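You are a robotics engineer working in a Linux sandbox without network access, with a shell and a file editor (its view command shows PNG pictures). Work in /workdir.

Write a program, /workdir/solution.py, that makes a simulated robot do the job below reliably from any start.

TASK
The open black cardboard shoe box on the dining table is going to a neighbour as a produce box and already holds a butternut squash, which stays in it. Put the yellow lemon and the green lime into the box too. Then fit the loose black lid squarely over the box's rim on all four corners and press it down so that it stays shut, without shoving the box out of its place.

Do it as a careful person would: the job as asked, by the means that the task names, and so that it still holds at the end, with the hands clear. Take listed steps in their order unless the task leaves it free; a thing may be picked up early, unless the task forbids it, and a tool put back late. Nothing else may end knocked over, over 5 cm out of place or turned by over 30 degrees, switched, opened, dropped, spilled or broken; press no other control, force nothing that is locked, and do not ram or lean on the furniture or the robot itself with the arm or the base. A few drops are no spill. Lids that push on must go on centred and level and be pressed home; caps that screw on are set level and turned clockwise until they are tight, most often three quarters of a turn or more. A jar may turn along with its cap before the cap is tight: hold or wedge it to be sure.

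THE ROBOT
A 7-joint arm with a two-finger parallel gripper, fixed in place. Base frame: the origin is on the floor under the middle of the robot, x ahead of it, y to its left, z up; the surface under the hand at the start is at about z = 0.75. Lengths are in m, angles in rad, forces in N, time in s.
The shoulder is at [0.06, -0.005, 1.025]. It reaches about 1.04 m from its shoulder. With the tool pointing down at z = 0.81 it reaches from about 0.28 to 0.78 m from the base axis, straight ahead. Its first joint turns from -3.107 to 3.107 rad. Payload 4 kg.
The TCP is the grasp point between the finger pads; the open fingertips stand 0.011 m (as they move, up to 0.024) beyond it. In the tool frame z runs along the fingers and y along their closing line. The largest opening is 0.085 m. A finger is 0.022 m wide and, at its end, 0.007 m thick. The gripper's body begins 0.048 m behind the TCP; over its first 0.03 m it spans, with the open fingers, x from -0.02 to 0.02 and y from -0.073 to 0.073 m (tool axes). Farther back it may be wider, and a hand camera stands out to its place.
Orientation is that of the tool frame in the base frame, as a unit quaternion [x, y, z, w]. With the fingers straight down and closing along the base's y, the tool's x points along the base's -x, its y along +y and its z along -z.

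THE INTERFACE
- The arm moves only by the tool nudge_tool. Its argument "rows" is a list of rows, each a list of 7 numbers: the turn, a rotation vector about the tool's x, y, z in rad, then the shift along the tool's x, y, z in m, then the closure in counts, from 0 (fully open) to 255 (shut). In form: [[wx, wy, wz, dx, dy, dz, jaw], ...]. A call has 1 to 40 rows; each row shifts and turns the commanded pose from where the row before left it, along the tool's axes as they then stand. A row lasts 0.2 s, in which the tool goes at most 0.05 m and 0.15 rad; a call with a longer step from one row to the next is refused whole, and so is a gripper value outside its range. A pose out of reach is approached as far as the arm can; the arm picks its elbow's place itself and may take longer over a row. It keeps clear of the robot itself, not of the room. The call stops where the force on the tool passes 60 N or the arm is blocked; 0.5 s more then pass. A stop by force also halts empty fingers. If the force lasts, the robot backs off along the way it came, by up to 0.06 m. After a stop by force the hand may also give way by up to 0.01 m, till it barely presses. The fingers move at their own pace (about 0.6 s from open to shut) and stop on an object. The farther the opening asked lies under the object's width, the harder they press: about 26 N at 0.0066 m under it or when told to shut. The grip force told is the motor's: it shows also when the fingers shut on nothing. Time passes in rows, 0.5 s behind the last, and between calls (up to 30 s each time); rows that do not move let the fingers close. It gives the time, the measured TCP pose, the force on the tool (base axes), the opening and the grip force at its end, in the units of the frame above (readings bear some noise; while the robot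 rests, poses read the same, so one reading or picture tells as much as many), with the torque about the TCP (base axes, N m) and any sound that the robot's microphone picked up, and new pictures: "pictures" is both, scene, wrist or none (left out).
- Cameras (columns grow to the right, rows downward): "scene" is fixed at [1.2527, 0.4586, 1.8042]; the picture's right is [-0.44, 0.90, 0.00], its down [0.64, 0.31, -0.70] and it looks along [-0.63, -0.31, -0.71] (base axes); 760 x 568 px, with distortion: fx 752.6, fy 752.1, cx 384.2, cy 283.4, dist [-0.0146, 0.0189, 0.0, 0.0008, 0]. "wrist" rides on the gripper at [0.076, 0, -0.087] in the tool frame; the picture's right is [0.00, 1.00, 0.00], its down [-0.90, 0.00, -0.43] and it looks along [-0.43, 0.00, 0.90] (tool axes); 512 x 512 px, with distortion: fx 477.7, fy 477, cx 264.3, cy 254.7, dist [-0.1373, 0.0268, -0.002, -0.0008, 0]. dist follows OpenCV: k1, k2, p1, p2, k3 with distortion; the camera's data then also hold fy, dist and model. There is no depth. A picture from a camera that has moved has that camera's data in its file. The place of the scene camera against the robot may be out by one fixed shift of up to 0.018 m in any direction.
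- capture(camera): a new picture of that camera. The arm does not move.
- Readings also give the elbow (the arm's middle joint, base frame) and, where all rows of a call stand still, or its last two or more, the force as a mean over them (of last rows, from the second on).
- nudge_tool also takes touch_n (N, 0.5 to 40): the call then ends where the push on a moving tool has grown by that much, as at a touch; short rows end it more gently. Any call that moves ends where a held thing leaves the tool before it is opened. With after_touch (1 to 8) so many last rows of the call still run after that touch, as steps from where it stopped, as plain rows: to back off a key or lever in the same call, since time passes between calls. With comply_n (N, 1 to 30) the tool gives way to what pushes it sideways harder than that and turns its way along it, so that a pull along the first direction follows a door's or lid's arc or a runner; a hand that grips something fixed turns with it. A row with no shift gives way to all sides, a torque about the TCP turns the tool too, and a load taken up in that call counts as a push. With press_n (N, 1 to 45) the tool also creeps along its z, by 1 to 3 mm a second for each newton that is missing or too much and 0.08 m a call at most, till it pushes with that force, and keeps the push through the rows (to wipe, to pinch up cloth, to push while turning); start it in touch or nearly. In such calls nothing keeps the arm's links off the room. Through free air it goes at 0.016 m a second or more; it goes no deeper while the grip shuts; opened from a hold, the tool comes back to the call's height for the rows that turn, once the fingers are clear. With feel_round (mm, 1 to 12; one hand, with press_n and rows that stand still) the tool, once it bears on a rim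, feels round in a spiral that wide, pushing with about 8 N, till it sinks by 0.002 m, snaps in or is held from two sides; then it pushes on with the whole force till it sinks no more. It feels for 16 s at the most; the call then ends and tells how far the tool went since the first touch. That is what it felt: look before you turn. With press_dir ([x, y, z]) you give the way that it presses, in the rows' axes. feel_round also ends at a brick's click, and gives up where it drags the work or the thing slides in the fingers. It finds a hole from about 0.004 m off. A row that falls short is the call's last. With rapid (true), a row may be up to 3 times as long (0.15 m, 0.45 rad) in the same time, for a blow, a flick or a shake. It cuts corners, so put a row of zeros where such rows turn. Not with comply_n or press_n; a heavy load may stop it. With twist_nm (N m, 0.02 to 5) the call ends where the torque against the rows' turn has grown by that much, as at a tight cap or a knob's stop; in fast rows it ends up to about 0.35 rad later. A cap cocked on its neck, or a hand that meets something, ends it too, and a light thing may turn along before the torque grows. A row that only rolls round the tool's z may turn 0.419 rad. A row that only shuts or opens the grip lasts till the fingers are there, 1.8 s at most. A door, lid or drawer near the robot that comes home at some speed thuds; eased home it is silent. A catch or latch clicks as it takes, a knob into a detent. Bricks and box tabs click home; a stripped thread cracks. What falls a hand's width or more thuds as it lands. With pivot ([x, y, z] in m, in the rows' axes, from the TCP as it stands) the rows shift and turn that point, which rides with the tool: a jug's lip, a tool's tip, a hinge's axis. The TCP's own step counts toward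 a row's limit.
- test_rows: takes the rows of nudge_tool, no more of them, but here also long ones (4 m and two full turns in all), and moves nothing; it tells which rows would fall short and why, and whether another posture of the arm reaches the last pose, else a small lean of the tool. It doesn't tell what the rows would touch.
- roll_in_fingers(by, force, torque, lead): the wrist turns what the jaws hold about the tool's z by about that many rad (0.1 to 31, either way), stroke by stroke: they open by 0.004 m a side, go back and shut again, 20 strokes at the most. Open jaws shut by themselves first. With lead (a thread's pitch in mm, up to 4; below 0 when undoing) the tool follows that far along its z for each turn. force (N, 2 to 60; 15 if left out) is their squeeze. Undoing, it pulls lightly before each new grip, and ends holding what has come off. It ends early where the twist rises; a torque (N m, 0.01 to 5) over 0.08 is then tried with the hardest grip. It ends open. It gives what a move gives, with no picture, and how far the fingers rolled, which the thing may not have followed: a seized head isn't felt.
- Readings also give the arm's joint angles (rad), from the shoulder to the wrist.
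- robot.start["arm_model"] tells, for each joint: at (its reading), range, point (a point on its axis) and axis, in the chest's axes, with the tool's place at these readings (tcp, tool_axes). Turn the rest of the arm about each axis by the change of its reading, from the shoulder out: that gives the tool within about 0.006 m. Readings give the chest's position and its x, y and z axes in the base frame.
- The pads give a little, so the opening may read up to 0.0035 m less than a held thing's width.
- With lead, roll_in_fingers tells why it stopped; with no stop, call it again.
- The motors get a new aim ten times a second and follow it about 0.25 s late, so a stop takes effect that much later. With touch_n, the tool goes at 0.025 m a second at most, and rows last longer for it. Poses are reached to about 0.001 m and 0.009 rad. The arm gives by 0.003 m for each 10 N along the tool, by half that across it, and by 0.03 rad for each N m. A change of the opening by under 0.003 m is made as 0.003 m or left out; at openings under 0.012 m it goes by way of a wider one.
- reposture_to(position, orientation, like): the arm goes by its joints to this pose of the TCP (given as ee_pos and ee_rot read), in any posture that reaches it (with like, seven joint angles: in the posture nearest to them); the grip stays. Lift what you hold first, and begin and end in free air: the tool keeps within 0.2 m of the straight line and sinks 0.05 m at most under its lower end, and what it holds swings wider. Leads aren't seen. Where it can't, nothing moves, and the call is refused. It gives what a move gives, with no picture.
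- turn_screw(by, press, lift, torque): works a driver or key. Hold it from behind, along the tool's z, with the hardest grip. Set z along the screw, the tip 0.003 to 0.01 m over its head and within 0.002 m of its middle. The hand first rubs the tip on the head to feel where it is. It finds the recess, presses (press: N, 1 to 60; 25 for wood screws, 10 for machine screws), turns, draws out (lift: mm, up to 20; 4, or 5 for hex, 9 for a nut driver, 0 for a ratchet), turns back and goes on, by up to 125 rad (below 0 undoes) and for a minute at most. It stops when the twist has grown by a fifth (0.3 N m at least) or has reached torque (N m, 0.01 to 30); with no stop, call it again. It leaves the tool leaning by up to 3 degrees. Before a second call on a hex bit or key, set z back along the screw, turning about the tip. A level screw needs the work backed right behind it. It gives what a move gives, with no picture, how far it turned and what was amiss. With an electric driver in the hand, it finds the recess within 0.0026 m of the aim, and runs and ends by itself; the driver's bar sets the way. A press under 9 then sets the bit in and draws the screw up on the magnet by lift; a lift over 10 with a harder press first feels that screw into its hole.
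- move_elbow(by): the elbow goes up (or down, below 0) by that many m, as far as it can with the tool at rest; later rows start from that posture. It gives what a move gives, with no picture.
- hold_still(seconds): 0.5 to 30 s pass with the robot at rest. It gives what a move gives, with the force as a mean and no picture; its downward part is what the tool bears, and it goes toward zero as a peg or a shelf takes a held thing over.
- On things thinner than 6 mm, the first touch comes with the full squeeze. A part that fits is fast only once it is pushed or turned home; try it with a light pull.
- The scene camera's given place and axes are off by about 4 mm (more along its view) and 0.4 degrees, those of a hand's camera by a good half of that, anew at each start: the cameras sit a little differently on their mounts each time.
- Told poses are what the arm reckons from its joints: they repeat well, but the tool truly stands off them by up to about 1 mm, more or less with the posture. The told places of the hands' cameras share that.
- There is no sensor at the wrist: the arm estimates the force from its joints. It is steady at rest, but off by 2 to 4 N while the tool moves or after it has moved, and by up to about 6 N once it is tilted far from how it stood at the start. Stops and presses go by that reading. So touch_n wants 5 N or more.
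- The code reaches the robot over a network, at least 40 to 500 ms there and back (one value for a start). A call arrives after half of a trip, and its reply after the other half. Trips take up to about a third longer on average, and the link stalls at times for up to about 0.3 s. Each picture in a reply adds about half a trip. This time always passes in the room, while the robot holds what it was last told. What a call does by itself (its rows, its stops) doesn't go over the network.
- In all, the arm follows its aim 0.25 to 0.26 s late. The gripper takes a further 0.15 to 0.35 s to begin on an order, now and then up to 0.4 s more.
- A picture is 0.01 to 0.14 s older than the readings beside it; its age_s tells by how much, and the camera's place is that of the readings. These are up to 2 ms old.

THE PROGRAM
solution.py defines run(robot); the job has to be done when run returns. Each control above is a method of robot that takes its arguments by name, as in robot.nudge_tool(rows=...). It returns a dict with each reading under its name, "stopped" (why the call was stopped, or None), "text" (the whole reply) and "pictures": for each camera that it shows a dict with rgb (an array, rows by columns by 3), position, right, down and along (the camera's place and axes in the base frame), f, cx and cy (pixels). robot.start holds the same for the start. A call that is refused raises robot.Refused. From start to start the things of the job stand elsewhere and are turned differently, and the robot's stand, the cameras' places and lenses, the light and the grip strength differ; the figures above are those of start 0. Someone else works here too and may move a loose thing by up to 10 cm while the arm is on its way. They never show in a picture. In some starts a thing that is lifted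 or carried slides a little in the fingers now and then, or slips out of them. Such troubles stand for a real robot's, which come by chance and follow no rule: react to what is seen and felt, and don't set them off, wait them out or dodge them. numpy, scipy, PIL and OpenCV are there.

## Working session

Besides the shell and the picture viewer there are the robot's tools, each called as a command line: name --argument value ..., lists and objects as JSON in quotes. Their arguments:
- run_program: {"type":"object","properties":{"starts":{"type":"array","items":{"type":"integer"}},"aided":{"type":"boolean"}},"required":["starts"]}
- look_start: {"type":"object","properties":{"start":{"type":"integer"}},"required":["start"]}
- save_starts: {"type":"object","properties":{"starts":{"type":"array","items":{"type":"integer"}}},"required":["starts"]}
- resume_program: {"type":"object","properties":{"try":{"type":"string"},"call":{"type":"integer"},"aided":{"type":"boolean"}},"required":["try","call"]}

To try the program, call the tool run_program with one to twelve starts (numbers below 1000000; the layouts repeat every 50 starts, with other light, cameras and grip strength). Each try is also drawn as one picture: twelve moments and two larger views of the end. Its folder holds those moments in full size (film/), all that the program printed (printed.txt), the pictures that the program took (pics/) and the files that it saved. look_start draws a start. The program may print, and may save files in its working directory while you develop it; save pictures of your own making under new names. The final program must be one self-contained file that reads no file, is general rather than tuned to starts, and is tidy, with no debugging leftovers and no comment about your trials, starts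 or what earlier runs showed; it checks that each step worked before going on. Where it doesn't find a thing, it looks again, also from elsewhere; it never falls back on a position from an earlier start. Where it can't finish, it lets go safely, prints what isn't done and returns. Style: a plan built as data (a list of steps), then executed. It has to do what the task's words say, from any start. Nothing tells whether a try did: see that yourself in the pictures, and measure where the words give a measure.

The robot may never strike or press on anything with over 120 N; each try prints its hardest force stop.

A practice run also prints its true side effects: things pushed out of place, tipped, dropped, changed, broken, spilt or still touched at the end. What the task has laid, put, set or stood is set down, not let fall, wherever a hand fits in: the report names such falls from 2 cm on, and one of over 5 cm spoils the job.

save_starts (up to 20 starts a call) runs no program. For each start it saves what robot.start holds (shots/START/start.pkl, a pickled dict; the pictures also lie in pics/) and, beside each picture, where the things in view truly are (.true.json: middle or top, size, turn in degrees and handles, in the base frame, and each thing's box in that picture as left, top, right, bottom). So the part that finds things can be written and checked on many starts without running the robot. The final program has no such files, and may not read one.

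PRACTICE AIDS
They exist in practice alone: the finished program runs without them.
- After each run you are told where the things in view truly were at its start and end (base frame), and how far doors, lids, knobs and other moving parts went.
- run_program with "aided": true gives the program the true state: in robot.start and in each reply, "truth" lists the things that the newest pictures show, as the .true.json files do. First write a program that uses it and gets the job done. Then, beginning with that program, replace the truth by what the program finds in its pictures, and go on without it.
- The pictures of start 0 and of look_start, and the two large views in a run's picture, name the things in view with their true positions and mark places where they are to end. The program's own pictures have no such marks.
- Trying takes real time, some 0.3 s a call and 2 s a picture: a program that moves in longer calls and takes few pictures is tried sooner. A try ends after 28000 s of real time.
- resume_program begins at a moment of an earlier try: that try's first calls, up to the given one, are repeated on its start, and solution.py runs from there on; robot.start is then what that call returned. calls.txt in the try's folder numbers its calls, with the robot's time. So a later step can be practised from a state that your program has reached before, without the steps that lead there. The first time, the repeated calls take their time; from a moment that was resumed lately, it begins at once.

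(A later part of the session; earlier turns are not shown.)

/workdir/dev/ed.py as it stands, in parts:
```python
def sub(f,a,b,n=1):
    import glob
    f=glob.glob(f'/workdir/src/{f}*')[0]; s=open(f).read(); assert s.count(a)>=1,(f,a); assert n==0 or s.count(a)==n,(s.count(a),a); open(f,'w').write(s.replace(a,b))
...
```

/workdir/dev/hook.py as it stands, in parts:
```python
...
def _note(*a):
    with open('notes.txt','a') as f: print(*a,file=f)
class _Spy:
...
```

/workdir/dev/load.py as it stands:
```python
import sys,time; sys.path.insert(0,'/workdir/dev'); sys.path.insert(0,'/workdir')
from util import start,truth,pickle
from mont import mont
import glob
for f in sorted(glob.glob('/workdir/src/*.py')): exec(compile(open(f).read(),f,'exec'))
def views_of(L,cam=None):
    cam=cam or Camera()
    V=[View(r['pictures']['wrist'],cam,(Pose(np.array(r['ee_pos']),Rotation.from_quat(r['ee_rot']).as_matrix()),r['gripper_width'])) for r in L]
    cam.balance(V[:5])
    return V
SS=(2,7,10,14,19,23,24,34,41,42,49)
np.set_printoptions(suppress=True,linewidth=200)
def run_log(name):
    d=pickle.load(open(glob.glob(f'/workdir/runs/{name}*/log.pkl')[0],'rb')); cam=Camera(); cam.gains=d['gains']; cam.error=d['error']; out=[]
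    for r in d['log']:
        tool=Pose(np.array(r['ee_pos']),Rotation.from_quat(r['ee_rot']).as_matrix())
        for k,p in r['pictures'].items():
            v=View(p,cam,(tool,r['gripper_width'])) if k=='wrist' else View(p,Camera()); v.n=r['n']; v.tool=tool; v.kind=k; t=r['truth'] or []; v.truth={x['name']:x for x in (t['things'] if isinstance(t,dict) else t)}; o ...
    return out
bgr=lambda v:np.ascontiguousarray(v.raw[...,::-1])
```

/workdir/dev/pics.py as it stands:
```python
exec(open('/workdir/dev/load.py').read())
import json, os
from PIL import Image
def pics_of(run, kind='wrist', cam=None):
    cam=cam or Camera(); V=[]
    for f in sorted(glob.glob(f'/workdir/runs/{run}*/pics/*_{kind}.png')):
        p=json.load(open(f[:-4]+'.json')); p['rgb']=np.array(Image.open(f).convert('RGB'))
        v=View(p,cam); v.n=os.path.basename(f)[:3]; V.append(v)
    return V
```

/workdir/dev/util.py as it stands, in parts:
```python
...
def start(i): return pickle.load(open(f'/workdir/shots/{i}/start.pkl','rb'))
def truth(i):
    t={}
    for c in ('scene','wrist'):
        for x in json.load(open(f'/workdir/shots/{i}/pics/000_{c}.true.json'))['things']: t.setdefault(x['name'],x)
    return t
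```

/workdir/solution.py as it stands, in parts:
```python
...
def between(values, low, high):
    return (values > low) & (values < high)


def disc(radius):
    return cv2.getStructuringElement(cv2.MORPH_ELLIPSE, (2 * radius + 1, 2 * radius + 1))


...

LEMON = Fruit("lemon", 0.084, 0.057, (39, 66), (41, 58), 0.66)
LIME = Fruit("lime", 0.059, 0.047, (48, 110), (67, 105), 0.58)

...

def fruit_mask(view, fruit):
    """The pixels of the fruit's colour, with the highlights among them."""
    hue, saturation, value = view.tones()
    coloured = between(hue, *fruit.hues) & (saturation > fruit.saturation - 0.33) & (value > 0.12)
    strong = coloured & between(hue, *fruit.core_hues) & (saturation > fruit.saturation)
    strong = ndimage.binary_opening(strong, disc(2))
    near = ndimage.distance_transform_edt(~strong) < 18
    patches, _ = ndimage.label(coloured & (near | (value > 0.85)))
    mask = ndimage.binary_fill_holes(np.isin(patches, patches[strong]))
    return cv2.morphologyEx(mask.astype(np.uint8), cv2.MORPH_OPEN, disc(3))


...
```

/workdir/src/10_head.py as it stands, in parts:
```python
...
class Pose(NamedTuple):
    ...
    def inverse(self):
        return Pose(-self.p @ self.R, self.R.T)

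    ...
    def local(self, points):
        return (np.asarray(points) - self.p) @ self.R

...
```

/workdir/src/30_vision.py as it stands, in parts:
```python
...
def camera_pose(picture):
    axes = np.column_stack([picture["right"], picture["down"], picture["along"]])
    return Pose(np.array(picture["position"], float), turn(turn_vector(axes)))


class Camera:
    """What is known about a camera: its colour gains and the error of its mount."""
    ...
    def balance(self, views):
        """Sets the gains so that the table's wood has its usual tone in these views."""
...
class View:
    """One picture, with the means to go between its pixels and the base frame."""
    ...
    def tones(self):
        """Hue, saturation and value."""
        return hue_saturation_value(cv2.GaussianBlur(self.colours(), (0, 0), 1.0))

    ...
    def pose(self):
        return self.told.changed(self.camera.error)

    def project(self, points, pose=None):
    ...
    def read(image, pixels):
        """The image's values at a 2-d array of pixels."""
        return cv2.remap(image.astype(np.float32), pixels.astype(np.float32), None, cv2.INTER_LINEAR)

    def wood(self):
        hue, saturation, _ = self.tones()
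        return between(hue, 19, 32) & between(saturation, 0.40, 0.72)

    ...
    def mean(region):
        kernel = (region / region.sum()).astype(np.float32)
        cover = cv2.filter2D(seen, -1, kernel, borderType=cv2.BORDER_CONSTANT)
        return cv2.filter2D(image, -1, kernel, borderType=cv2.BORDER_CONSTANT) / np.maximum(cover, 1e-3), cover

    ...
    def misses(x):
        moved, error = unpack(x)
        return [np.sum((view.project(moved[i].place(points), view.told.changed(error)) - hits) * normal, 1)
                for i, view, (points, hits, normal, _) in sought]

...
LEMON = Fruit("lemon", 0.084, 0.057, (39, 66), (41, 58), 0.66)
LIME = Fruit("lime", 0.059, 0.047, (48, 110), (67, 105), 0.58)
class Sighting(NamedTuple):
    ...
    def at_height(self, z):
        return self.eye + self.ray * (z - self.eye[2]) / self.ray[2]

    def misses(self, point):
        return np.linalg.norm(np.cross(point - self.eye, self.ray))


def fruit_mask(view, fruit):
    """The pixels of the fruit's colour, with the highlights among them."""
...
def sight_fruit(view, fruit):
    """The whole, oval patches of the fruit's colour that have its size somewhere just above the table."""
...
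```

View /tmp/a.png

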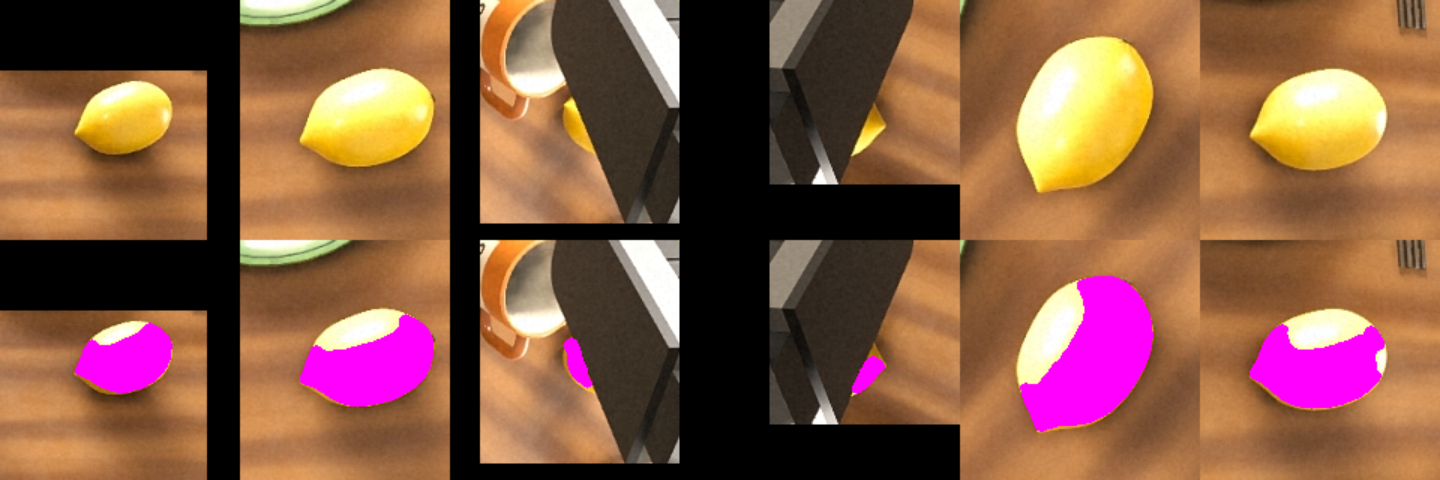

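```bash
cd /workdir && ls shots | tr '\n' ' '; echo; ls runs | wc -l; ls runs | tr '\n' ' '; echo; cat dev/util.py; du -sh runs shots; df -h . | tail -1; nproc; free -g | head -2
```

```text
0 1 10 11 12 13 14 15 16 17 18 19 2 20 21 22 23 24 25 26 27 28 29 3 30 31 32 33 34 35 36 37 38 39 4 40 41 42 43 44 45 46 47 48 49 5 6 7 8 9 
180
004_start6 005_start15 006_start15 007_start15 008_start15 009_start15 010_start34 011_start10 011_start14 011_start19 011_start2 011_start23 011_start24 011_start41 011_start42 011_start49 011_start7 012_start15 013_start15 014_start15 015_start15 016_start10 016_start2 016_start23 016_start24 016_start34 016_start41 017_start23 018_start15 019_start10 019_start19 019_start24 019_start37 019_start49 019_start7 020_start7 021_start7 022_start10 022_start15 022_start19 022_start20 022_start23 022_start34 022_start37 022_start7 023_start15 024_start15 025_start10 026_start19 026_start23 026_start34 026_start50 026_start51 026_start53 026_start54 026_start55 026_start56 026_start58 026_start59 026_start7 027_start23 027_start51 027_start58 027_start61 027_start62 027_start63 027_start66 027_start67 027_start68 027_start71 027_start72 027_start75 028_start51 029_start63 030_start51 031_start51 032_start51 033_start1002 033_start10027 033_start101 033_start117 033_start123433 033_start184 033_start2006 033_start223 033_start349 033_start500038 033_start5012 033_start999944 034_start500038 035_start500038 036_start500038 037_start101 038_start2006 039_start5012 040_start103 040_start108 040_start111 040_start134 040_start216 040_start320 040_start425 040_start529 040_start636 040_start741 040_start845 040_start947 041_start20 041_start636 042_start20 042_start636 043_start12 043_start19 043_start27 043_start3 043_start33 043_start38 043_start44 043_start7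 044_start38 045_start38 046_start38 047_start38 048_start38 049_start38 050_start38 051_start12 051_start19 051_start27 051_start3 051_start33 051_start38 051_start44 051_start7 052_start12 052_start19 052_start3 052_start38 052_start44 052_start7 053_start38 054_start38 055_start38 056_start38 057_start1100 057_start1101 057_start1102 057_start1103 057_start1104 057_start1105 057_start1106 057_start1107 057_start1108 057_start1109 057_start1110 057_start1111 058_start2112 058_start2113 058_start2114 058_start2115 058_start2116 058_start2117 058_start2118 058_start2119 058_start2120 058_start2121 058_start2122 058_start2123 059_start3124 059_start3125 059_start3126 059_start3127 059_start3128 059_start3129 059_start3130 059_start3131 059_start3132 059_start3133 059_start3134 059_start3135 
import numpy as np, cv2, pickle, json
from scipy.spatial.transform import Rotation as Rot
def proj(c,P):
    P=np.atleast_2d(P)-c['position']; X=np.column_stack([P@c['right'],P@c['down'],P@c['along']])
    x,y=X[:,0]/X[:,2],X[:,1]/X[:,2]; k1,k2,p1,p2,k3=c['dist']; r=x*x+y*y; g=1+k1*r+k2*r*r+k3*r**3
    return np.column_stack([c['f']*(x*g+2*p1*x*y+p2*(r+2*x*x))+c['cx'],c['fy']*(y*g+p1*(r+2*y*y)+2*p2*x*y)+c['cy']])
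def rays(c,uv):
    uv=np.atleast_2d(uv).astype(float)
    K=np.array([[c['f'],0,c['cx']],[0,c['fy'],c['cy']],[0,0,1]])
    xy=cv2.undistortPointsIter(uv[:,None,:],K,np.array(c['dist'],float),None,None,(3,30,1e-8))[:,0]
    return xy[:,:1]*c['right']+xy[:,1:]*c['down']+c['along']
def onplane(c,uv,z):
    d=rays(c,uv); return c['position']+d*((z-c['position'][2])/d[:,2])[:,None]
def ortho(c,z,x0,x1,y0,y1,res):
    X,Y=np.meshgrid(np.arange(x0,x1,res),np.arange(y0,y1,res),indexing='ij')
    uv=proj(c,np.column_stack([X.ravel(),Y.ravel(),np.full(X.size,z)])).astype(np.float32).reshape(*X.shape,2)
    return cv2.remap(np.ascontiguousarray(c['rgb'][...,::-1]),uv[...,0],uv[...,1],cv2.INTER_LINEAR)
def start(i): return pickle.load(open(f'/workdir/shots/{i}/start.pkl','rb'))
def truth(i):
    t={}
    for c in ('scene','wrist'):
        for x in json.load(open(f'/workdir/shots/{i}/pics/000_{c}.true.json'))['things']: t.setdefault(x['name'],x)
    return t
7.6G	runs
147M	shots
/dev/vda        252G  9.2G   72G  12% /
2
               total        used        free      shared  buff/cache   available
Mem:               3           0           2           0           0           3
```

save_starts --starts '[7000,7001,7002,7003,7004,7005,7006,7007,7008,7009,7010,7011,7012,7013,7014,7015,7016,7017,7018,7019]'

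```text
shots/7000: start.pkl, pics/000_scene.true.json, pics/000_wrist.true.json
shots/7001: start.pkl, pics/000_scene.true.json, pics/000_wrist.true.json
shots/7002: start.pkl, pics/000_scene.true.json, pics/000_wrist.true.json
shots/7003: start.pkl, pics/000_scene.true.json, pics/000_wrist.true.json
shots/7004: start.pkl, pics/000_scene.true.json, pics/000_wrist.true.json
shots/7005: start.pkl, pics/000_scene.true.json, pics/000_wrist.true.json
shots/7006: start.pkl, pics/000_scene.true.json, pics/000_wrist.true.json
shots/7007: start.pkl, pics/000_scene.true.json, pics/000_wrist.true.json
shots/7008: start.pkl, pics/000_scene.true.json, pics/000_wrist.true.json
shots/7009: start.pkl, pics/000_scene.true.json, pics/000_wrist.true.json
shots/7010: start.pkl, pics/000_scene.true.json, pics/000_wrist.true.json
shots/7011: start.pkl, pics/000_scene.true.json, pics/000_wrist.true.json
shots/7012: start.pkl, pics/000_scene.true.json, pics/000_wrist.true.json
shots/7013: start.pkl, pics/000_scene.true.json, pics/000_wrist.true.json
shots/7014: start.pkl, pics/000_scene.true.json, pics/000_wrist.true.json
shots/7015: start.pkl, pics/000_scene.true.json, pics/000_wrist.true.json
shots/7016: start.pkl, pics/000_scene.true.json, pics/000_wrist.true.json
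shots/7017: start.pkl, pics/000_scene.true.json, pics/000_wrist.true.json
shots/7018: start.pkl, pics/000_scene.true.json, pics/000_wrist.true.json
shots/7019: start.pkl, pics/000_scene.true.json, pics/000_wrist.true.json
```

```bash
cd /workdir && cat > dev/light.py <<'EOF'
exec(open('/workdir/dev/pics.py').read())
rows={}
for d in sorted(glob.glob('/workdir/runs/*'))+sorted(glob.glob('/workdir/shots/*')):
    s=int(d.split('start')[-1] if 'runs' in d else os.path.basename(d))
    if s in rows or not os.path.exists(d+'/pics/000_wrist.png'): continue
    r=[]
    for k in ('wrist','scene'):
        p=json.load(open(f'{d}/pics/000_{k}.json')); p['rgb']=np.array(Image.open(f'{d}/pics/000_{k}.png').convert('RGB'))
        cam=Camera(); v=View(p,cam); cam.balance([v]); h,sa,va=v.tones(); w=v.wood()
        g=cv2.cvtColor(v.raw,cv2.COLOR_RGB2GRAY).astype(np.float32)
        noise=np.median(np.abs(g-cv2.GaussianBlur(g,(0,0),1))[w]) if w.any() else 0
        r+=[np.median(va[w]) if w.any() else 0,w.mean(),cam.gains[1],cam.gains[2],noise]
    rows[s]=r
S=np.array(list(rows)); A=np.array(list(rows.values()))
names='wV wfrac wG wB wN sV sfrac sG sB sN'.split()
print(len(S))
for j,n in enumerate(names):
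    if 'frac' in n: continue
    o=np.argsort(A[:,j]); print(n,'med %.2f'%np.median(A[:,j]),'low',[(int(S[i]),round(float(A[i,j]),2)) for i in o[:6]],'high',[(int(S[i]),round(float(A[i,j]),2)) for i in o[::-1][:8]])
print(np.round(rows[3134],2))
EOF
python dev/light.py
```

```text
147
wV med 0.49 low [(7011, 0.31), (7, 0.31), (6, 0.32), (63, 0.33), (2120, 0.33), (947, 0.33)] high [(55, 0.72), (8, 0.7), (26, 0.7), (3134, 0.68), (7014, 0.68), (2116, 0.67), (3127, 0.65), (3128, 0.64)]
wG med 0.99 low [(45, 0.93), (61, 0.93), (4, 0.93), (3125, 0.93), (55, 0.93), (23, 0.94)] high [(20, 1.06), (2120, 1.06), (34, 1.06), (1102, 1.06), (7007, 1.06), (10, 1.05), (63, 1.04), (66, 1.04)]
wB med 0.99 low [(45, 0.85), (23, 0.85), (3125, 0.85), (18, 0.86), (55, 0.87), (61, 0.87)] high [(66, 1.15), (7016, 1.11), (71, 1.11), (20, 1.11), (63, 1.1), (1102, 1.1), (46, 1.1), (7008, 1.09)]
wN med 0.69 low [(103, 0.42), (63, 0.42), (3126, 0.43), (2123, 0.43), (3124, 0.43), (1107, 0.43)] high [(72, 1.33), (3134, 1.32), (3133, 1.29), (14, 1.27), (45, 1.26), (55, 1.25), (425, 1.22), (1110, 1.2)]
sV med 0.48 low [(2115, 0.34), (1105, 0.36), (75, 0.37), (15, 0.37), (1, 0.38), (999944, 0.38)] high [(223, 0.7), (111, 0.68), (34, 0.66), (28, 0.63), (37, 0.63), (500038, 0.62), (2122, 0.61), (3127, 0.61)]
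sG med 1.00 low [(61, 0.93), (5, 0.93), (55, 0.94), (15, 0.95), (9, 0.95), (3125, 0.95)] high [(56, 1.07), (10, 1.07), (25, 1.07), (7008, 1.07), (54, 1.07), (46, 1.06), (17, 1.06), (1104, 1.05)]
sB med 0.99 low [(61, 0.85), (3125, 0.86), (5, 0.86), (9, 0.87), (55, 0.88), (15, 0.88)] high [(46, 1.19), (17, 1.16), (29, 1.14), (2, 1.13), (1104, 1.13), (3128, 1.13), (1106, 1.13), (111, 1.13)]
sN med 0.83 low [(25, 0.48), (2119, 0.51), (7016, 0.51), (27, 0.52), (61, 0.52), (117, 0.53)] high [(636, 1.42), (216, 1.35), (36, 1.35), (3131, 1.34), (741, 1.32), (35, 1.3), (3126, 1.22), (53, 1.21)]
[0.68 0.56 0.98 0.96 1.32 0.6  0.39 0.98 0.98 0.96]
```

```bash
cd /workdir && cat > dev/fruitset.py <<'EOF'
exec(open('/workdir/dev/pics.py').read())
s0=start(0); MOUNT=Pose(np.array(s0['ee_pos']),Rotation.from_quat(s0['ee_rot']).as_matrix()).inverse()@camera_pose(s0['pictures']['wrist'])
def run_views(d,gain=1.0,cast=(1,1,1),most=60):
    cam=Camera(); V=[]
    for f in sorted(glob.glob(f'{d}/pics/*_wrist.png'))[:most]:
        p=json.load(open(f[:-4]+'.json')); im=np.array(Image.open(f).convert('RGB'))
        if gain!=1 or cast!=(1,1,1): im=np.clip(np.where((im>=250)&(gain>=1),255,im*gain*np.array(cast)),0,255).astype(np.uint8)
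        p['rgb']=im; tool=camera_pose(p)@MOUNT.inverse()
        v=View(p,cam,(tool,0.085)); v.n=int(os.path.basename(f)[:3]); v.tool=tool; V.append(v)
    cam.balance(V[:5]); return V
RUNS=[d for d in sorted(glob.glob('/workdir/runs/*')) if os.path.basename(d)[:3] in ('026','027','033','040','043','057','058','059')]
def phases(V):
    """index of the first low view near each pick"""
    low=[i for i,v in enumerate(V) if v.tool.p[2]<0.9]
    return low
EOF
cat > /tmp/a.py <<'EOF'
exec(open('/workdir/dev/fruitset.py').read())
for d in RUNS[::9]:
    V=run_views(d); print(os.path.basename(d),len(V),' '.join('%.2f'%v.tool.p[2] for v in V))
print(len(RUNS)); print(truth(34)['lemon'])
EOF
python /tmp/a.py
```

```text
026_start19 37 1.11 1.22 1.22 1.14 1.15 1.28 1.24 1.29 1.27 1.22 1.08 1.13 1.15 1.02 1.04 1.05 0.98 0.84 1.02 1.04 1.01 1.04 1.04 0.98 0.84 1.02 1.03 1.13 1.18 1.07 0.77 0.77 1.00 0.97 1.19 1.19 1.20
026_start58 38 1.09 1.22 1.22 1.15 1.15 1.07 1.13 1.14 1.02 1.05 1.04 0.98 0.84 1.02 1.03 1.01 1.04 1.04 0.98 0.84 1.02 1.03 1.13 1.17 1.07 0.77 1.13 1.17 1.07 0.77 1.13 1.17 1.07 0.77 1.13 1.17 1.07 0.77
027_start66 33 1.18 1.22 1.22 1.15 1.15 1.07 1.13 1.14 1.02 1.05 1.05 0.98 0.84 1.02 1.02 1.01 1.03 1.04 0.98 0.84 1.02 1.03 1.14 1.18 1.07 0.77 0.77 1.00 0.97 0.97 1.20 1.19 1.20
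033_start117 36 1.09 1.22 1.22 1.14 1.15 1.07 1.13 1.14 1.01 1.05 1.03 0.98 0.84 1.02 1.02 1.01 1.03 1.04 0.98 0.84 1.02 1.03 1.13 1.17 1.07 0.77 0.77 1.00 0.97 0.93 1.19 1.20 1.20 1.20 1.19 1.20
040_start103 36 1.15 1.22 1.22 1.14 1.15 1.07 1.14 1.15 1.02 1.05 1.04 0.98 0.84 1.03 1.04 1.01 1.04 1.04 0.98 0.84 1.02 1.03 1.17 1.07 1.13 0.77 0.77 1.00 0.97 0.93 1.19 1.20 1.19 1.20 1.19 1.20
040_start741 36 1.08 1.22 1.21 1.14 1.15 1.07 1.13 1.15 1.02 1.05 1.03 0.98 0.84 1.02 1.03 1.01 1.05 1.03 0.98 0.84 1.02 1.03 1.17 1.07 1.13 0.77 0.77 1.00 0.97 0.93 1.19 1.20 1.19 1.20 1.19 1.20
043_start44 42 1.09 1.22 1.22 1.14 1.15 1.07 1.13 1.15 1.02 1.05 1.04 0.98 0.84 1.02 1.02 1.01 1.03 1.04 0.98 0.84 1.02 1.03 1.17 1.07 1.13 1.17 1.07 1.13 1.17 1.07 1.13 0.77 0.77 1.00 0.97 0.93 1.19 1.20 1.19 1.20 1.19 1.20
057_start1107 40 1.12 1.22 1.22 1.14 1.15 1.08 1.14 1.14 1.02 1.05 1.05 0.98 0.84 1.02 1.02 1.14 1.15 1.22 1.22 1.01 1.05 1.04 0.98 0.83 1.02 1.03 1.17 1.08 1.13 0.77 0.77 1.08 0.97 0.93 1.19 1.20 1.19 1.20 1.19 1.20
058_start2116 36 1.10 1.22 1.22 1.14 1.15 1.08 1.14 1.14 1.02 1.05 1.04 0.98 0.84 1.02 1.02 1.01 1.03 1.04 0.98 0.84 1.02 1.03 1.18 1.08 1.13 0.77 0.77 1.08 0.97 0.92 1.19 1.20 1.20 1.20 1.19 1.20
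059_start3125 39 1.17 1.22 1.22 1.14 1.15 1.07 1.14 1.14 1.02 1.06 1.03 0.98 0.84 1.02 1.03 1.01 1.04 1.04 0.98 0.84 1.02 1.01 1.17 1.07 1.14 0.77 0.77 1.08 0.97 0.92 1.19 1.19 1.20 1.20 1.20 1.20 1.20 1.19 1.20
059_start3134 60 1.14 1.22 1.22 1.14 1.15 1.07 1.13 1.14 1.02 1.03 1.14 1.15 1.22 1.22 1.28 1.24 1.24 1.27 1.21 1.02 1.04 1.02 1.04 1.14 1.15 1.22 1.22 1.02 1.03 1.28 1.24 1.24 1.27 1.22 1.01 1.03 1.02 1.04 1.14 1.15 1.22 1.22 1.02 1.03 1.28 1.24 1.24 1.27 1.22 1.02 1.04 1.02 1.04 1.14 1.15 1.21 1.22 1.02 1.04 1.28
92
{'name': 'lemon', 'centre': [0.781, -0.281, 0.778], 'size': [0.084, 0.058, 0.057], 'yaw': -75.0, 'tilt': 0, 'foot_top_z': [0.75, 0.807], 'box': [401, 490, 442, 541]}
```

```bash
cd /workdir && cat >> dev/fruitset.py <<'EOF'
def cases(d,V):
    """(view index, fruit, true place, kind)"""
    lay=int(d.split('start')[-1])%50; T=truth(lay); low=phases(V)+[len(V)]*3; out=[]
    P={f:np.array(T[f.name]['centre']) for f in (LEMON,LIME) if f.name in T}
    for f,end in ((LEMON,low[0]),(LIME,low[1])):
        if f not in P: continue
        for i in range(min(end+1,len(V),24)):
            out.append((i,f,P[f],'near' if i>=end-1 and end<len(V) else 'table'))
    return out
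def crop(v,f,P,r=80):
    x,y=np.clip(v.project(P),0,511).astype(int); m=fruit_mask(v,f)
    im=cv2.copyMakeBorder(np.ascontiguousarray(v.raw),r,r,r,r,0); mm=cv2.copyMakeBorder(m,r,r,r,r,0)
    a=im[y:y+2*r,x:x+2*r].copy(); cs=cv2.findContours(np.ascontiguousarray(mm[y:y+2*r,x:x+2*r]),cv2.RETR_EXTERNAL,cv2.CHAIN_APPROX_NONE)[0]
    cv2.drawContours(a,cs,-1,(255,0,255),1); return a
def sheet(tiles,cols,path):
    tiles=tiles+[np.zeros_like(tiles[0])]*(-len(tiles)%cols)
    Image.fromarray(np.vstack([np.hstack(tiles[i:i+cols]) for i in range(0,len(tiles),cols)])).save(path)
EOF
cat > /tmp/a.py <<'EOF'
exec(open('/workdir/dev/fruitset.py').read())
tiles=[]
for name in ('026_start55','058_start2116','059_start3127','059_start3128','059_start3133','057_start1110'):
    d='/workdir/runs/'+name
    V0=run_views(d,most=30); V=run_views(d,1.3,most=30); low=phases(V)
    for f,l in ((LEMON,low[0]),(LIME,low[1])):
        for i in (l-4,l-3,l-2,l+1,l+2):
            v=V0[i]; P=v.pose.p+v.pose.R[:,2]*(0.78-v.pose.p[2])/v.pose.R[2,2]
            tiles.append(crop(V[i],f,P,70))
sheet(tiles,10,'/tmp/a.png')
EOF
python /tmp/a.py
```

```text
(no output)
```

View /tmp/a.png

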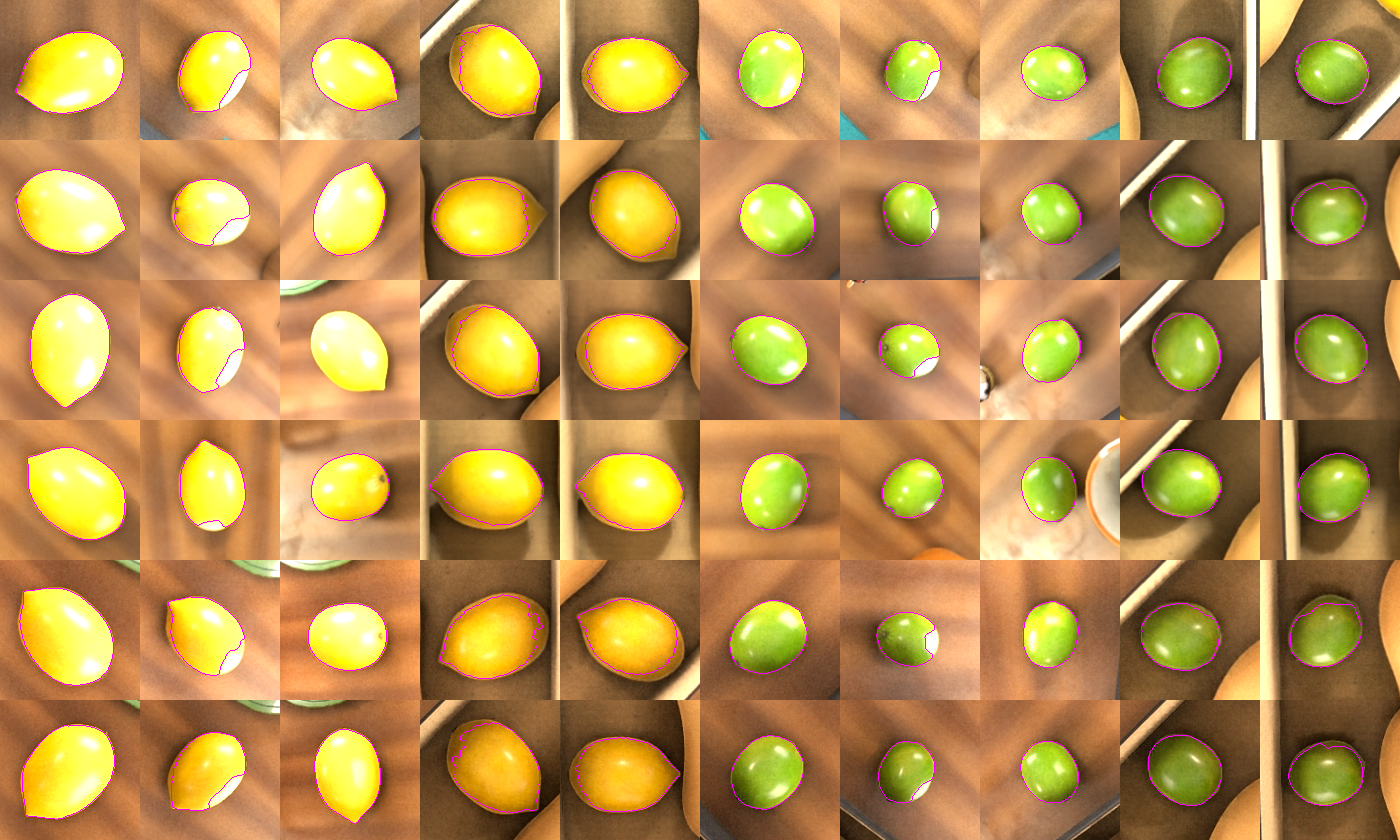

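```bash
cd /workdir && cat > /tmp/mk.py <<'EOF'
# cache crops: every centred look at a fruit (table or box), plus near views
exec(open('/workdir/dev/fruitset.py').read())
out=[]
for d in RUNS:
    V=run_views(d,most=34); low=[i for i in phases(V) if V[i].tool.p[2]>0.8]
    lay=int(d.split('start')[-1])%50; T=truth(lay)
    for i,v in enumerate(V):
        if v.tool.p[2]<0.8: break
        k=sum(l<i for l in low)
        out.append(dict(run=os.path.basename(d),i=i,n=v.n,phase=k,low=i in low,nlow=len(low),next_low=(i+1) in low,z=v.tool.p[2],gains=v.camera.gains,lay=lay,after=min([i-l for l in low if l<i],default=99)))
pickle.dump(out,open('/workdir/dev/fruit_index.pkl','wb')); print(len(out))
EOF
python /tmp/mk.py
cat >> dev/fruitset.py <<'EOF'
def load_view(e,gain=1.0,cast=(1,1,1)):
    f=f"/workdir/runs/{e['run']}/pics/{e['n']:03d}_wrist.png"
    p=json.load(open(f[:-4]+'.json')); im=np.array(Image.open(f).convert('RGB'))
    if gain!=1 or cast!=(1,1,1): im=np.clip(np.where((im>=250)&(gain>=1),255,im*gain*np.array(cast)),0,255).astype(np.uint8)
    p['rgb']=im; cam=Camera(); cam.gains=e['gains']; return View(p,cam,(camera_pose(p)@MOUNT.inverse(),0.085))
if os.path.exists('/workdir/dev/fruit_index.pkl'): INDEX=pickle.load(open('/workdir/dev/fruit_index.pkl','rb'))
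EOF
cat > /tmp/a.py <<'EOF'
exec(open('/workdir/dev/fruitset.py').read())
rows=[]
for e in INDEX:
    if e['phase']==1 and e['after'] in (1,2) and e['nlow']==2:
        v=load_view(e); P=v.pose.p+v.pose.R[:,2]*(0.78-v.pose.p[2])/v.pose.R[2,2]
        s=[s for s in sight_fruit(v,LEMON) if s.misses(P)<0.04]
        if not s: print('none',e['run'],e['n']); continue
        s=s[0]; C=s.at_height(0.7815); ratio=s.distance/np.linalg.norm(C-s.eye)
        h,sa,va=v.tones(); c=v.project(C); yy,xx=np.mgrid[:512,:512]; r=np.hypot(xx-c[0],yy-c[1]); R=477*0.0285/np.linalg.norm(C-s.eye)
        inn=r<0.5*R; rim=(r>0.75*R)&(r<0.9*R); out=(r>1.6*R)&(r<1.9*R)&(h>25)&(h<50)
        rows.append((ratio,np.median(h[inn]),np.percentile(h[inn],80),np.percentile(h[rim],10),np.percentile(sa[rim],10),np.percentile(sa[out],98),np.median(sa[out]),np.median(h[out]),e['run'],e['n']))
A=np.array([r[:8] for r in rows])
for j,n in enumerate('ratio hue_mid hue_mid80 hue_rim10 sat_rim10 sat_out98 sat_out hue_out'.split()): print(n,np.round(np.percentile(A[:,j],[0,5,50,95,100]),2))
for r in sorted(rows,key=lambda r:-r[0])[:8]: print(np.round(r[:8],2),r[8:])
print('margin',np.round(np.percentile(A[:,4]-A[:,5],[0,5,50,95]),2))
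EOF
python /tmp/a.py
```

```text
2425
ratio [0.95 0.96 1.   1.05 1.17]
hue_mid [41.59 42.4  43.51 47.22 59.46]
hue_mid80 [42.17 42.93 44.15 48.69 60.01]
hue_rim10 [38.43 39.87 41.15 42.75 43.61]
sat_rim10 [0.63 0.8  0.88 0.92 0.94]
sat_out98 [0.65 0.71 0.76 0.84 0.9 ]
sat_out [0.52 0.55 0.6  0.68 0.75]
hue_out [29.78 30.6  31.84 32.61 32.79]
[ 1.17 44.37 45.08 38.6   0.86  0.86  0.66 30.96] ('026_start34', 84)
[ 1.15 44.93 46.27 38.43  0.85  0.8   0.63 30.93] ('026_start34', 86)
[ 1.08 44.94 45.38 40.48  0.88  0.88  0.69 32.41] ('027_start68', 80)
[ 1.07 44.09 44.54 40.09  0.86  0.84  0.64 32.02] ('026_start56', 76)
[ 1.06 43.88 46.79 39.87  0.87  0.76  0.62 30.48] ('040_start741', 83)
[ 1.06 41.95 42.26 39.72  0.89  0.76  0.65 30.54] ('043_start19', 96)
[ 1.06 45.2  47.36 40.67  0.81  0.81  0.62 32.1 ] ('059_start3128', 81)
[ 1.05 44.73 45.18 39.98  0.77  0.86  0.68 31.92] ('033_start999944', 79)
margin [-0.12 -0.01  0.12  0.19]
```

```bash
cd /workdir && cat > /tmp/mk2.py <<'EOF'
exec(open('/workdir/dev/fruitset.py').read())
out=[]; inbox={}
for e in INDEX:
    if e['nlow']==2 and e['phase'] in (1,2) and e['after'] in (1,2) and e['z']<1.06:
        f=(LEMON,LIME)[e['phase']-1]; v=load_view(e); P=v.pose.p+v.pose.R[:,2]*(0.78-v.pose.p[2])/v.pose.R[2,2]
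        s=[s for s in sight_fruit(v,f) if s.misses(P)<0.04]
        if s: C=s[0].at_height(0.753+f.width/2); out.append((e,f.name,C,'box')); inbox[e['run'],f.name]=C
        else: print('none',e['run'],e['n'],f.name)
for e in INDEX:
    if e['nlow']!=2 and '3134' not in e['run']: continue
    T=truth(e['lay']); p=json.load(open(f"/workdir/runs/{e['run']}/pics/{e['n']:03d}_wrist.json")); c=camera_pose(p)
    for k,f in enumerate((LEMON,LIME)):
        if e['phase']>k or f.name not in T: continue
        C=np.array(T[f.name]['centre']); l=c.local(C)
        if e['phase']==k and (e['low'] or e['next_low']): out.append((e,f.name,C,'near'))
        elif np.hypot(*l[:2])/l[2]<0.06 and l[2]<0.5: out.append((e,f.name,C,'table'))
pickle.dump((out,inbox),open('/workdir/dev/fruit_cases.pkl','wb'))
import collections; print(collections.Counter((o[1],o[3]) for o in out))
EOF
python /tmp/mk2.py
cat > dev/fruiteval.py <<'EOF'
exec(open('/workdir/dev/fruitset.py').read())
CASES,INBOX=pickle.load(open('/workdir/dev/fruit_cases.pkl','rb'))
def evaluate(gain=1.0,cast=(1,1,1),kinds=('table','box'),step=1,show=None):
    res={}; bad=[]
    for e,name,C,kind in CASES[::step]:
        if kind not in kinds: continue
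        f=LEMON if name=='lemon' else LIME; v=load_view(e,gain,cast)
        s=[s for s in sight_fruit(v,f) if s.misses(C)<0.015]
        r=(s[0].misses(C),s[0].distance/np.linalg.norm(C-s[0].eye)) if s else (np.nan,np.nan)
        res.setdefault((name,kind),[]).append(r)
        if not s or abs(r[1]-0.99)>0.1: bad.append((not s,e['run'],e['n'],crop(v,f,C,70)))
    print('gain',gain,'cast',cast)
    for k,r in sorted(res.items()):
        r=np.array(r); ok=r[~np.isnan(r[:,0])]
        print('  ',k,len(r),'missed',len(r)-len(ok),'err mm',np.round(1000*np.percentile(ok[:,0],[50,95,100]),1),'ratio',np.round(np.percentile(ok[:,1],[0,2,50,98,100]),2))
    if show and bad:
        bad.sort(key=lambda b:not b[0]); print([b[:3] for b in bad[:12]]); sheet([b[3] for b in bad[:40]],10,show)
EOF
cat > /tmp/a.py <<'EOF'
exec(open('/workdir/dev/fruiteval.py').read())
evaluate(show='/tmp/a.png'); evaluate(1.35); evaluate(cast=(1,0.95,1)); evaluate(cast=(1,1.05,1))
EOF
time python /tmp/a.py
```

```text
Counter({('lemon', 'table'): 281, ('lime', 'table'): 274, ('lemon', 'box'): 182, ('lemon', 'near'): 182, ('lime', 'near'): 182, ('lime', 'box'): 180})
gain 1.0 cast (1, 1, 1)
   ('lemon', 'box') 182 missed 0 err mm [0. 0. 0.] ratio [0.95 0.96 1.   1.06 1.17]
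   ('lemon', 'table') 281 missed 8 err mm [ 3.6  7.8 10.1] ratio [0.92 0.93 0.96 1.02 1.08]
   ('lime', 'box') 180 missed 0 err mm [0. 0. 0.] ratio [0.91 0.91 0.95 1.03 1.06]
   ('lime', 'table') 274 missed 1 err mm [2.8 5.9 7.4] ratio [0.9  0.92 0.95 0.99 1.01]
[(True, '043_start7', 46), (True, '059_start3134', 34), (True, '059_start3134', 37), (True, '059_start3134', 64), (True, '059_start3134', 66), (True, '059_start3134', 71), (True, '059_start3134', 74), (True, '059_start3134', 88), (True, '059_start3134', 90), (False, '026_start34', 84), (False, '026_start34', 86)]
gain 1.35 cast (1, 1, 1)
   ('lemon', 'box') 182 missed 0 err mm [0.1 0.2 1.1] ratio [0.95 0.96 1.   1.06 1.17]
   ('lemon', 'table') 281 missed 17 err mm [ 3.7  7.5 10.6] ratio [0.92 0.92 0.96 1.09 1.15]
   ('lime', 'box') 180 missed 0 err mm [0.  0.1 0.8] ratio [0.91 0.91 0.95 1.03 1.06]
   ('lime', 'table') 274 missed 2 err mm [2.8 6.  7.4] ratio [0.9  0.92 0.95 1.   1.03]
gain 1.0 cast (1, 0.95, 1)
   ('lemon', 'box') 182 missed 72 err mm [3.1 5.7 6.7] ratio [0.99 1.01 1.09 1.2  1.21]
   ('lemon', 'table') 281 missed 11 err mm [ 3.6  7.9 11.6] ratio [0.94 0.95 0.98 1.1  1.14]
   ('lime', 'box') 180 missed 6 err mm [1.  3.6 8.4] ratio [0.93 0.94 0.99 1.19 1.21]
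   ('lime', 'table') 274 missed 1 err mm [2.8 6.  7.5] ratio [0.92 0.93 0.96 1.03 1.11]
gain 1.0 cast (1, 1.05, 1)
   ('lemon', 'box') 182 missed 0 err mm [1.6 4.8 7. ] ratio [0.92 0.93 0.96 0.99 1.04]
   ('lemon', 'table') 281 missed 8 err mm [3.6 7.3 9.6] ratio [0.91 0.91 0.95 1.   1.09]
   ('lime', 'box') 180 missed 0 err mm [0.2 1.3 2. ] ratio [0.9  0.9  0.93 0.96 0.97]
   ('lime', 'table') 274 missed 1 err mm [2.8 5.8 7.4] ratio [0.9  0.91 0.94 0.97 1.  ]
real	2m54.047s
user	2m30.251s
sys	0m21.077s
```

```bash
cd /workdir && cp -r src /tmp/src_v1 && cp solution.py dev/solution_v1.py && cat dev/ed.py && python - <<'EOF'
import sys; sys.path.insert(0,'/workdir/dev')
from ed import sub
sub('30','''def fruit_mask(view, fruit):
    """The pixels of the fruit's colour, with the highlights among them."""
    hue, saturation, value = view.tones()
''','''def solidity(mask):
    """The share of its convex hull that a patch fills."""
    points = cv2.findNonZero(mask.astype(np.uint8))
    return len(points) / cv2.fillConvexPoly(np.zeros(mask.shape, np.uint8), cv2.convexHull(points), 1).sum()


def round_off(patch, glare):
    """The patch with those spots of glare at its rim that make it rounder."""
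    spots, _ = ndimage.label(glare & ~patch)
    for spot in np.trim_zeros(np.unique(spots[ndimage.binary_dilation(patch, disc(2))])):
        grown = ndimage.binary_fill_holes(ndimage.binary_closing(patch | (spots == spot), disc(2)))
        if grown.sum() < 2 * patch.sum() and solidity(grown) > min(solidity(patch), 0.96):
            patch = grown | patch
    return patch


def fruit_mask(view, fruit):
    """The pixels of the fruit's colour, with the highlights among them."""
    hue, saturation, value = view.tones()
''')
sub('30','''    mask = ndimage.binary_fill_holes(np.isin(patches, patches[strong]))
    return cv2.morphologyEx(mask.astype(np.uint8), cv2.MORPH_OPEN, disc(3))
''','''    glare = (value > 0.85) & ((saturation < 0.15) | between(hue, 45, 120))
    mask = np.zeros_like(view.clear)
    for patch in np.unique(patches[strong]):
        mask |= round_off(ndimage.binary_fill_holes(patches == patch), glare)
    return cv2.morphologyEx(mask, cv2.MORPH_OPEN, disc(3))
''')
sub('30','(39, 66), (41, 58), 0.66','(37.5, 66), (39.5, 58), 0.66')
sub('30','(48, 110), (67, 105), 0.58','(46, 110), (65, 105), 0.58')
EOF
cat > /tmp/a.py <<'EOF'
exec(open('/workdir/dev/fruiteval.py').read())
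evaluate(); evaluate(1.35,show='/tmp/a.png'); evaluate(cast=(1,0.95,1)); evaluate(cast=(1,1.05,1),show='/tmp/b.png')
EOF
time python /tmp/a.py
```

```text
def sub(f,a,b,n=1):
    import glob
    f=glob.glob(f'/workdir/src/{f}*')[0]; s=open(f).read(); assert s.count(a)>=1,(f,a); assert n==0 or s.count(a)==n,(s.count(a),a); open(f,'w').write(s.replace(a,b))
def rep(f,start,end,new):
    import glob
    f=glob.glob(f'/workdir/src/{f}*')[0]; s=open(f).read(); i=s.index(start); j=s.index(end,i+1) if end else len(s); open(f,'w').write(s[:i]+new+s[j:])
gain 1.0 cast (1, 1, 1)
   ('lemon', 'box') 182 missed 0 err mm [1.2 3.2 3.8] ratio [0.93 0.94 0.97 1.01 1.07]
   ('lemon', 'table') 281 missed 0 err mm [3.6 7.3 9.4] ratio [0.91 0.92 0.95 0.99 1.01]
   ('lime', 'box') 180 missed 0 err mm [0.1 1.  1.9] ratio [0.9  0.91 0.94 0.98 0.99]
   ('lime', 'table') 274 missed 1 err mm [2.8 5.8 7.3] ratio [0.9  0.92 0.94 0.97 0.98]
gain 1.35 cast (1, 1, 1)
   ('lemon', 'box') 182 missed 0 err mm [1.2 3.1 3.8] ratio [0.93 0.94 0.97 1.01 1.07]
   ('lemon', 'table') 281 missed 2 err mm [3.6 7.5 9.5] ratio [0.91 0.92 0.95 0.99 1.01]
   ('lime', 'box') 180 missed 0 err mm [0.1 1.  1.9] ratio [0.9  0.91 0.94 0.98 1.  ]
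   ('lime', 'table') 274 missed 2 err mm [2.8 5.8 7.4] ratio [0.9  0.92 0.94 0.97 0.97]
[(True, '033_start223', 29), (True, '040_start134', 110), (True, '043_start7', 46), (True, '059_start3127', 38)]
gain 1.0 cast (1, 0.95, 1)
   ('lemon', 'box') 182 missed 1 err mm [1.1 2.4 3.2] ratio [0.96 0.98 1.02 1.13 1.2 ]
   ('lemon', 'table') 281 missed 0 err mm [ 3.6  7.7 10.5] ratio [0.93 0.94 0.97 1.03 1.08]
   ('lime', 'box') 180 missed 1 err mm [0.3 1.7 2.7] ratio [0.92 0.92 0.97 1.12 1.15]
   ('lime', 'table') 274 missed 1 err mm [2.7 5.9 7.4] ratio [0.92 0.93 0.96 0.99 1.01]
gain 1.0 cast (1, 1.05, 1)
   ('lemon', 'box') 182 missed 1 err mm [ 2.4  7.6 10.2] ratio [0.86 0.88 0.94 0.96 0.97]
   ('lemon', 'table') 281 missed 0 err mm [3.5 7.2 9.5] ratio [0.89 0.9  0.94 0.97 1.  ]
   ('lime', 'box') 180 missed 0 err mm [0.3 1.8 2.9] ratio [0.89 0.9  0.92 0.95 0.97]
   ('lime', 'table') 274 missed 1 err mm [2.7 5.8 7.4] ratio [0.89 0.91 0.93 0.96 0.96]
[(True, '027_start71', 80), (True, '043_start7', 46), (False, '033_start117', 79), (False, '033_start117', 81), (False, '040_start636', 79), (False, '040_start636', 81), (False, '043_start3', 83), (False, '057_start1103', 83), (False, '058_start2115', 78), (False, '058_start2115', 81), (False, '058_start2120', 80), (False, '058_start2120', 82)]
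real	2m48.582s
user	2m36.697s
sys	0m16.547s
```

```bash
cd /workdir && python -c "
from PIL import Image; import numpy as np
Image.fromarray(np.vstack([np.array(Image.open(f)) for f in ('/tmp/a.png','/tmp/b.png')])).save('/tmp/c.png')"
```

```text
(no output)
```

View /tmp/c.png

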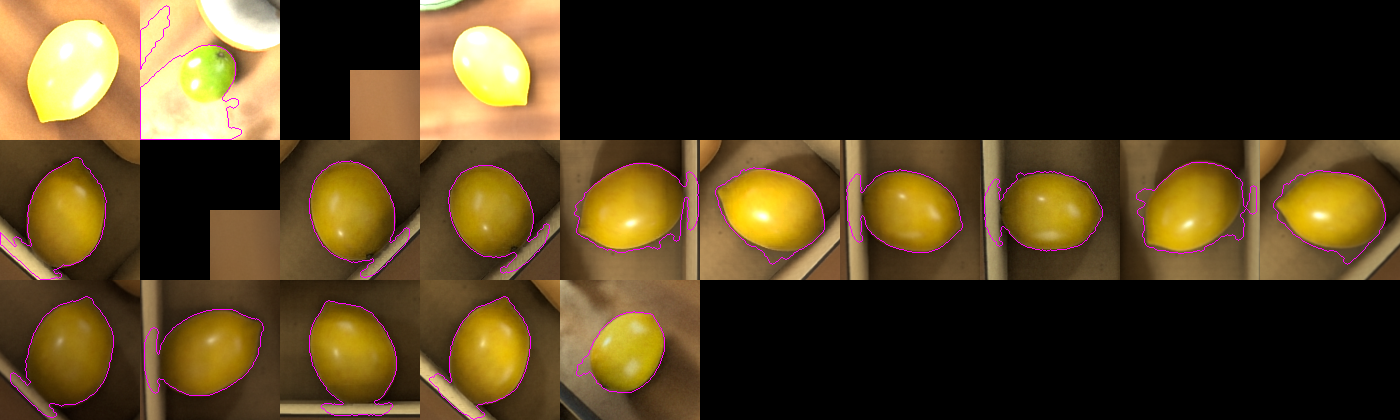

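```bash
cd /workdir && cat > /tmp/a.py <<'EOF'
exec(open('/workdir/dev/fruiteval.py').read())
import importlib.util
sp=importlib.util.spec_from_file_location('old','/workdir/dev/solution_v1.py'); old=importlib.util.module_from_spec(sp); sp.loader.exec_module(old)
fp={'old':[], 'new':[]}; hits={'old':0,'new':0}; T_=[]; tiles=[]
for e in INDEX:
    if e['nlow']!=2 or e['z']<1.0 or e['run'][:3] in ('026',): continue
    T=truth(e['lay']); v=load_view(e)
    for f,fo in ((LEMON,old.LEMON),(LIME,old.LIME)):
        P=[np.array(T[f.name]['centre'])] if f.name in T else []
        if (e['run'],f.name) in INBOX: P.append(INBOX[e['run'],f.name])
        t=time.time(); sn=sight_fruit(v,f); T_.append(time.time()-t)
        for k,S in (('old',old.sight_fruit(v,fo)),('new',sn)):
            for s in S:
                if min(s.misses(p) for p in P)>0.03:
                    fp[k].append((e['run'],e['n'],f.name,np.round(s.at_height(0.775),2)))
                    if k=='new': tiles.append(crop(v,f,s.at_height(0.775),70))
                else: hits[k]+=1
print(hits,{k:len(x) for k,x in fp.items()},'time',np.percentile(T_,[50,99,100]))
for k in fp: print(k,fp[k][:14])
if tiles: sheet(tiles[:40],10,'/tmp/a.png')
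EOF
time python /tmp/a.py
```

```text
{'old': 1814, 'new': 1808} {'old': 0, 'new': 0} time [0.03040338 0.0516393  0.23590541]
old []
new []
real	3m37.484s
user	3m12.966s
sys	0m30.134s
```

```bash
cd /workdir && cat > /tmp/a.py <<'EOF'
exec(open('/workdir/dev/fruiteval.py').read())
import importlib.util
sp=importlib.util.spec_from_file_location('old','/workdir/dev/solution_v1.py'); old=importlib.util.module_from_spec(sp); sp.loader.exec_module(old)
lost=[];won=[]
for e in INDEX:
    if e['nlow']!=2 or e['z']<1.0 or e['run'][:3] in ('026',): continue
    v=load_view(e)
    for f,fo in ((LEMON,old.LEMON),(LIME,old.LIME)):
        so,sn=old.sight_fruit(v,fo),sight_fruit(v,f)
        if so and not sn: lost.append(crop(v,f,so[0].at_height(0.778),70))
        if sn and not so: won.append(crop(v,f,sn[0].at_height(0.778),70))
print(len(lost),len(won))
sheet(lost[:30]+[np.zeros_like(lost[0])]*(-len(lost[:30])%10)+won[:20],10,'/tmp/a.png')
EOF
time python /tmp/a.py
```

```text
8 2
real	3m38.614s
user	3m15.491s
sys	0m29.010s
```

View /tmp/a.png

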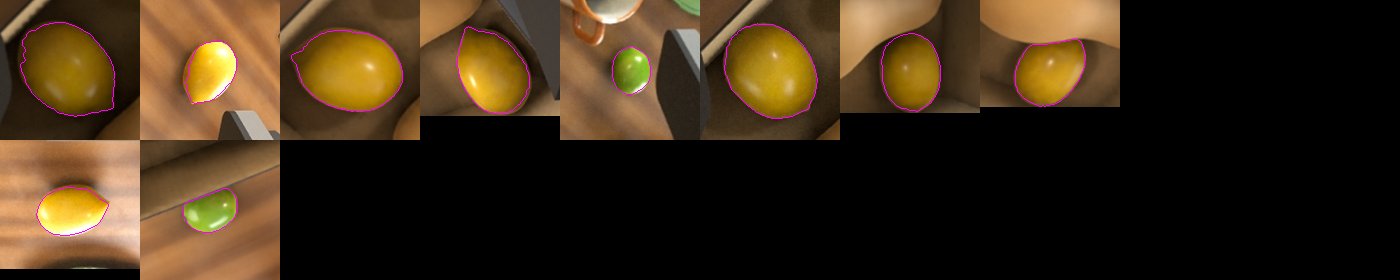

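```bash
cd /workdir && cat > dev/expose.py <<'EOF'

# ---- dev: exposure stress
_GAIN={}
def _expose(pics):
    for k,p in pics.items():
        im=np.array(p['rgb'])
        if k not in _GAIN:
            cam=Camera(); v=View(p,cam); cam.balance([v]); m=np.median(v.tones()[2][v.wood()]); _GAIN[k]=1.2 if m>0.49 else 0.8; _note('exposure',k,m,_GAIN[k])
        p['rgb']=np.clip(im*_GAIN[k],0,255).astype(np.uint8)
_getattr=_Spy.__getattr__
def _ga(s,n):
    f=_getattr(s,n)
    def g(**k):
        r=f(**k)
        if n=='capture': _expose(r['pictures'])
        return r
    return g
_Spy.__getattr__=_ga
_run2=run
def run(robot):
    _expose(robot.start['pictures']); _run2(robot)
EOF
cat src/*.py dev/hook.py dev/expose.py > solution.py && python -c "import solution"; cat dev/stat.py | head -30
```

```text
import pickle,glob,sys,numpy as np,re
from scipy.spatial.transform import Rotation
for f in sorted(glob.glob(f'/workdir/runs/{sys.argv[1]}*/log.pkl')):
    d=pickle.load(open(f,'rb')); N=open(f.replace('log.pkl','notes.txt')).read()
    w=[round(r['gripper_width']*1000,1) for r in d['log'] if 0.03<r['gripper_width']<0.042 and abs(Rotation.from_quat(r['ee_rot']).as_matrix()[2,2])<0.4]
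    c=[float(x) for x in re.findall(r'fit_held_lid \(([\d.]+)',N)]
    print(f.split('/')[-2][9:],w[0],max(w),'c',c,'refused',N.count('REFUSED'),'looks',N.count('see_lid_on_box'),'watch',max(int(x) for x in re.findall(r'watch \w+ (\d+)',N)),'snap',N.count('snap'))
```

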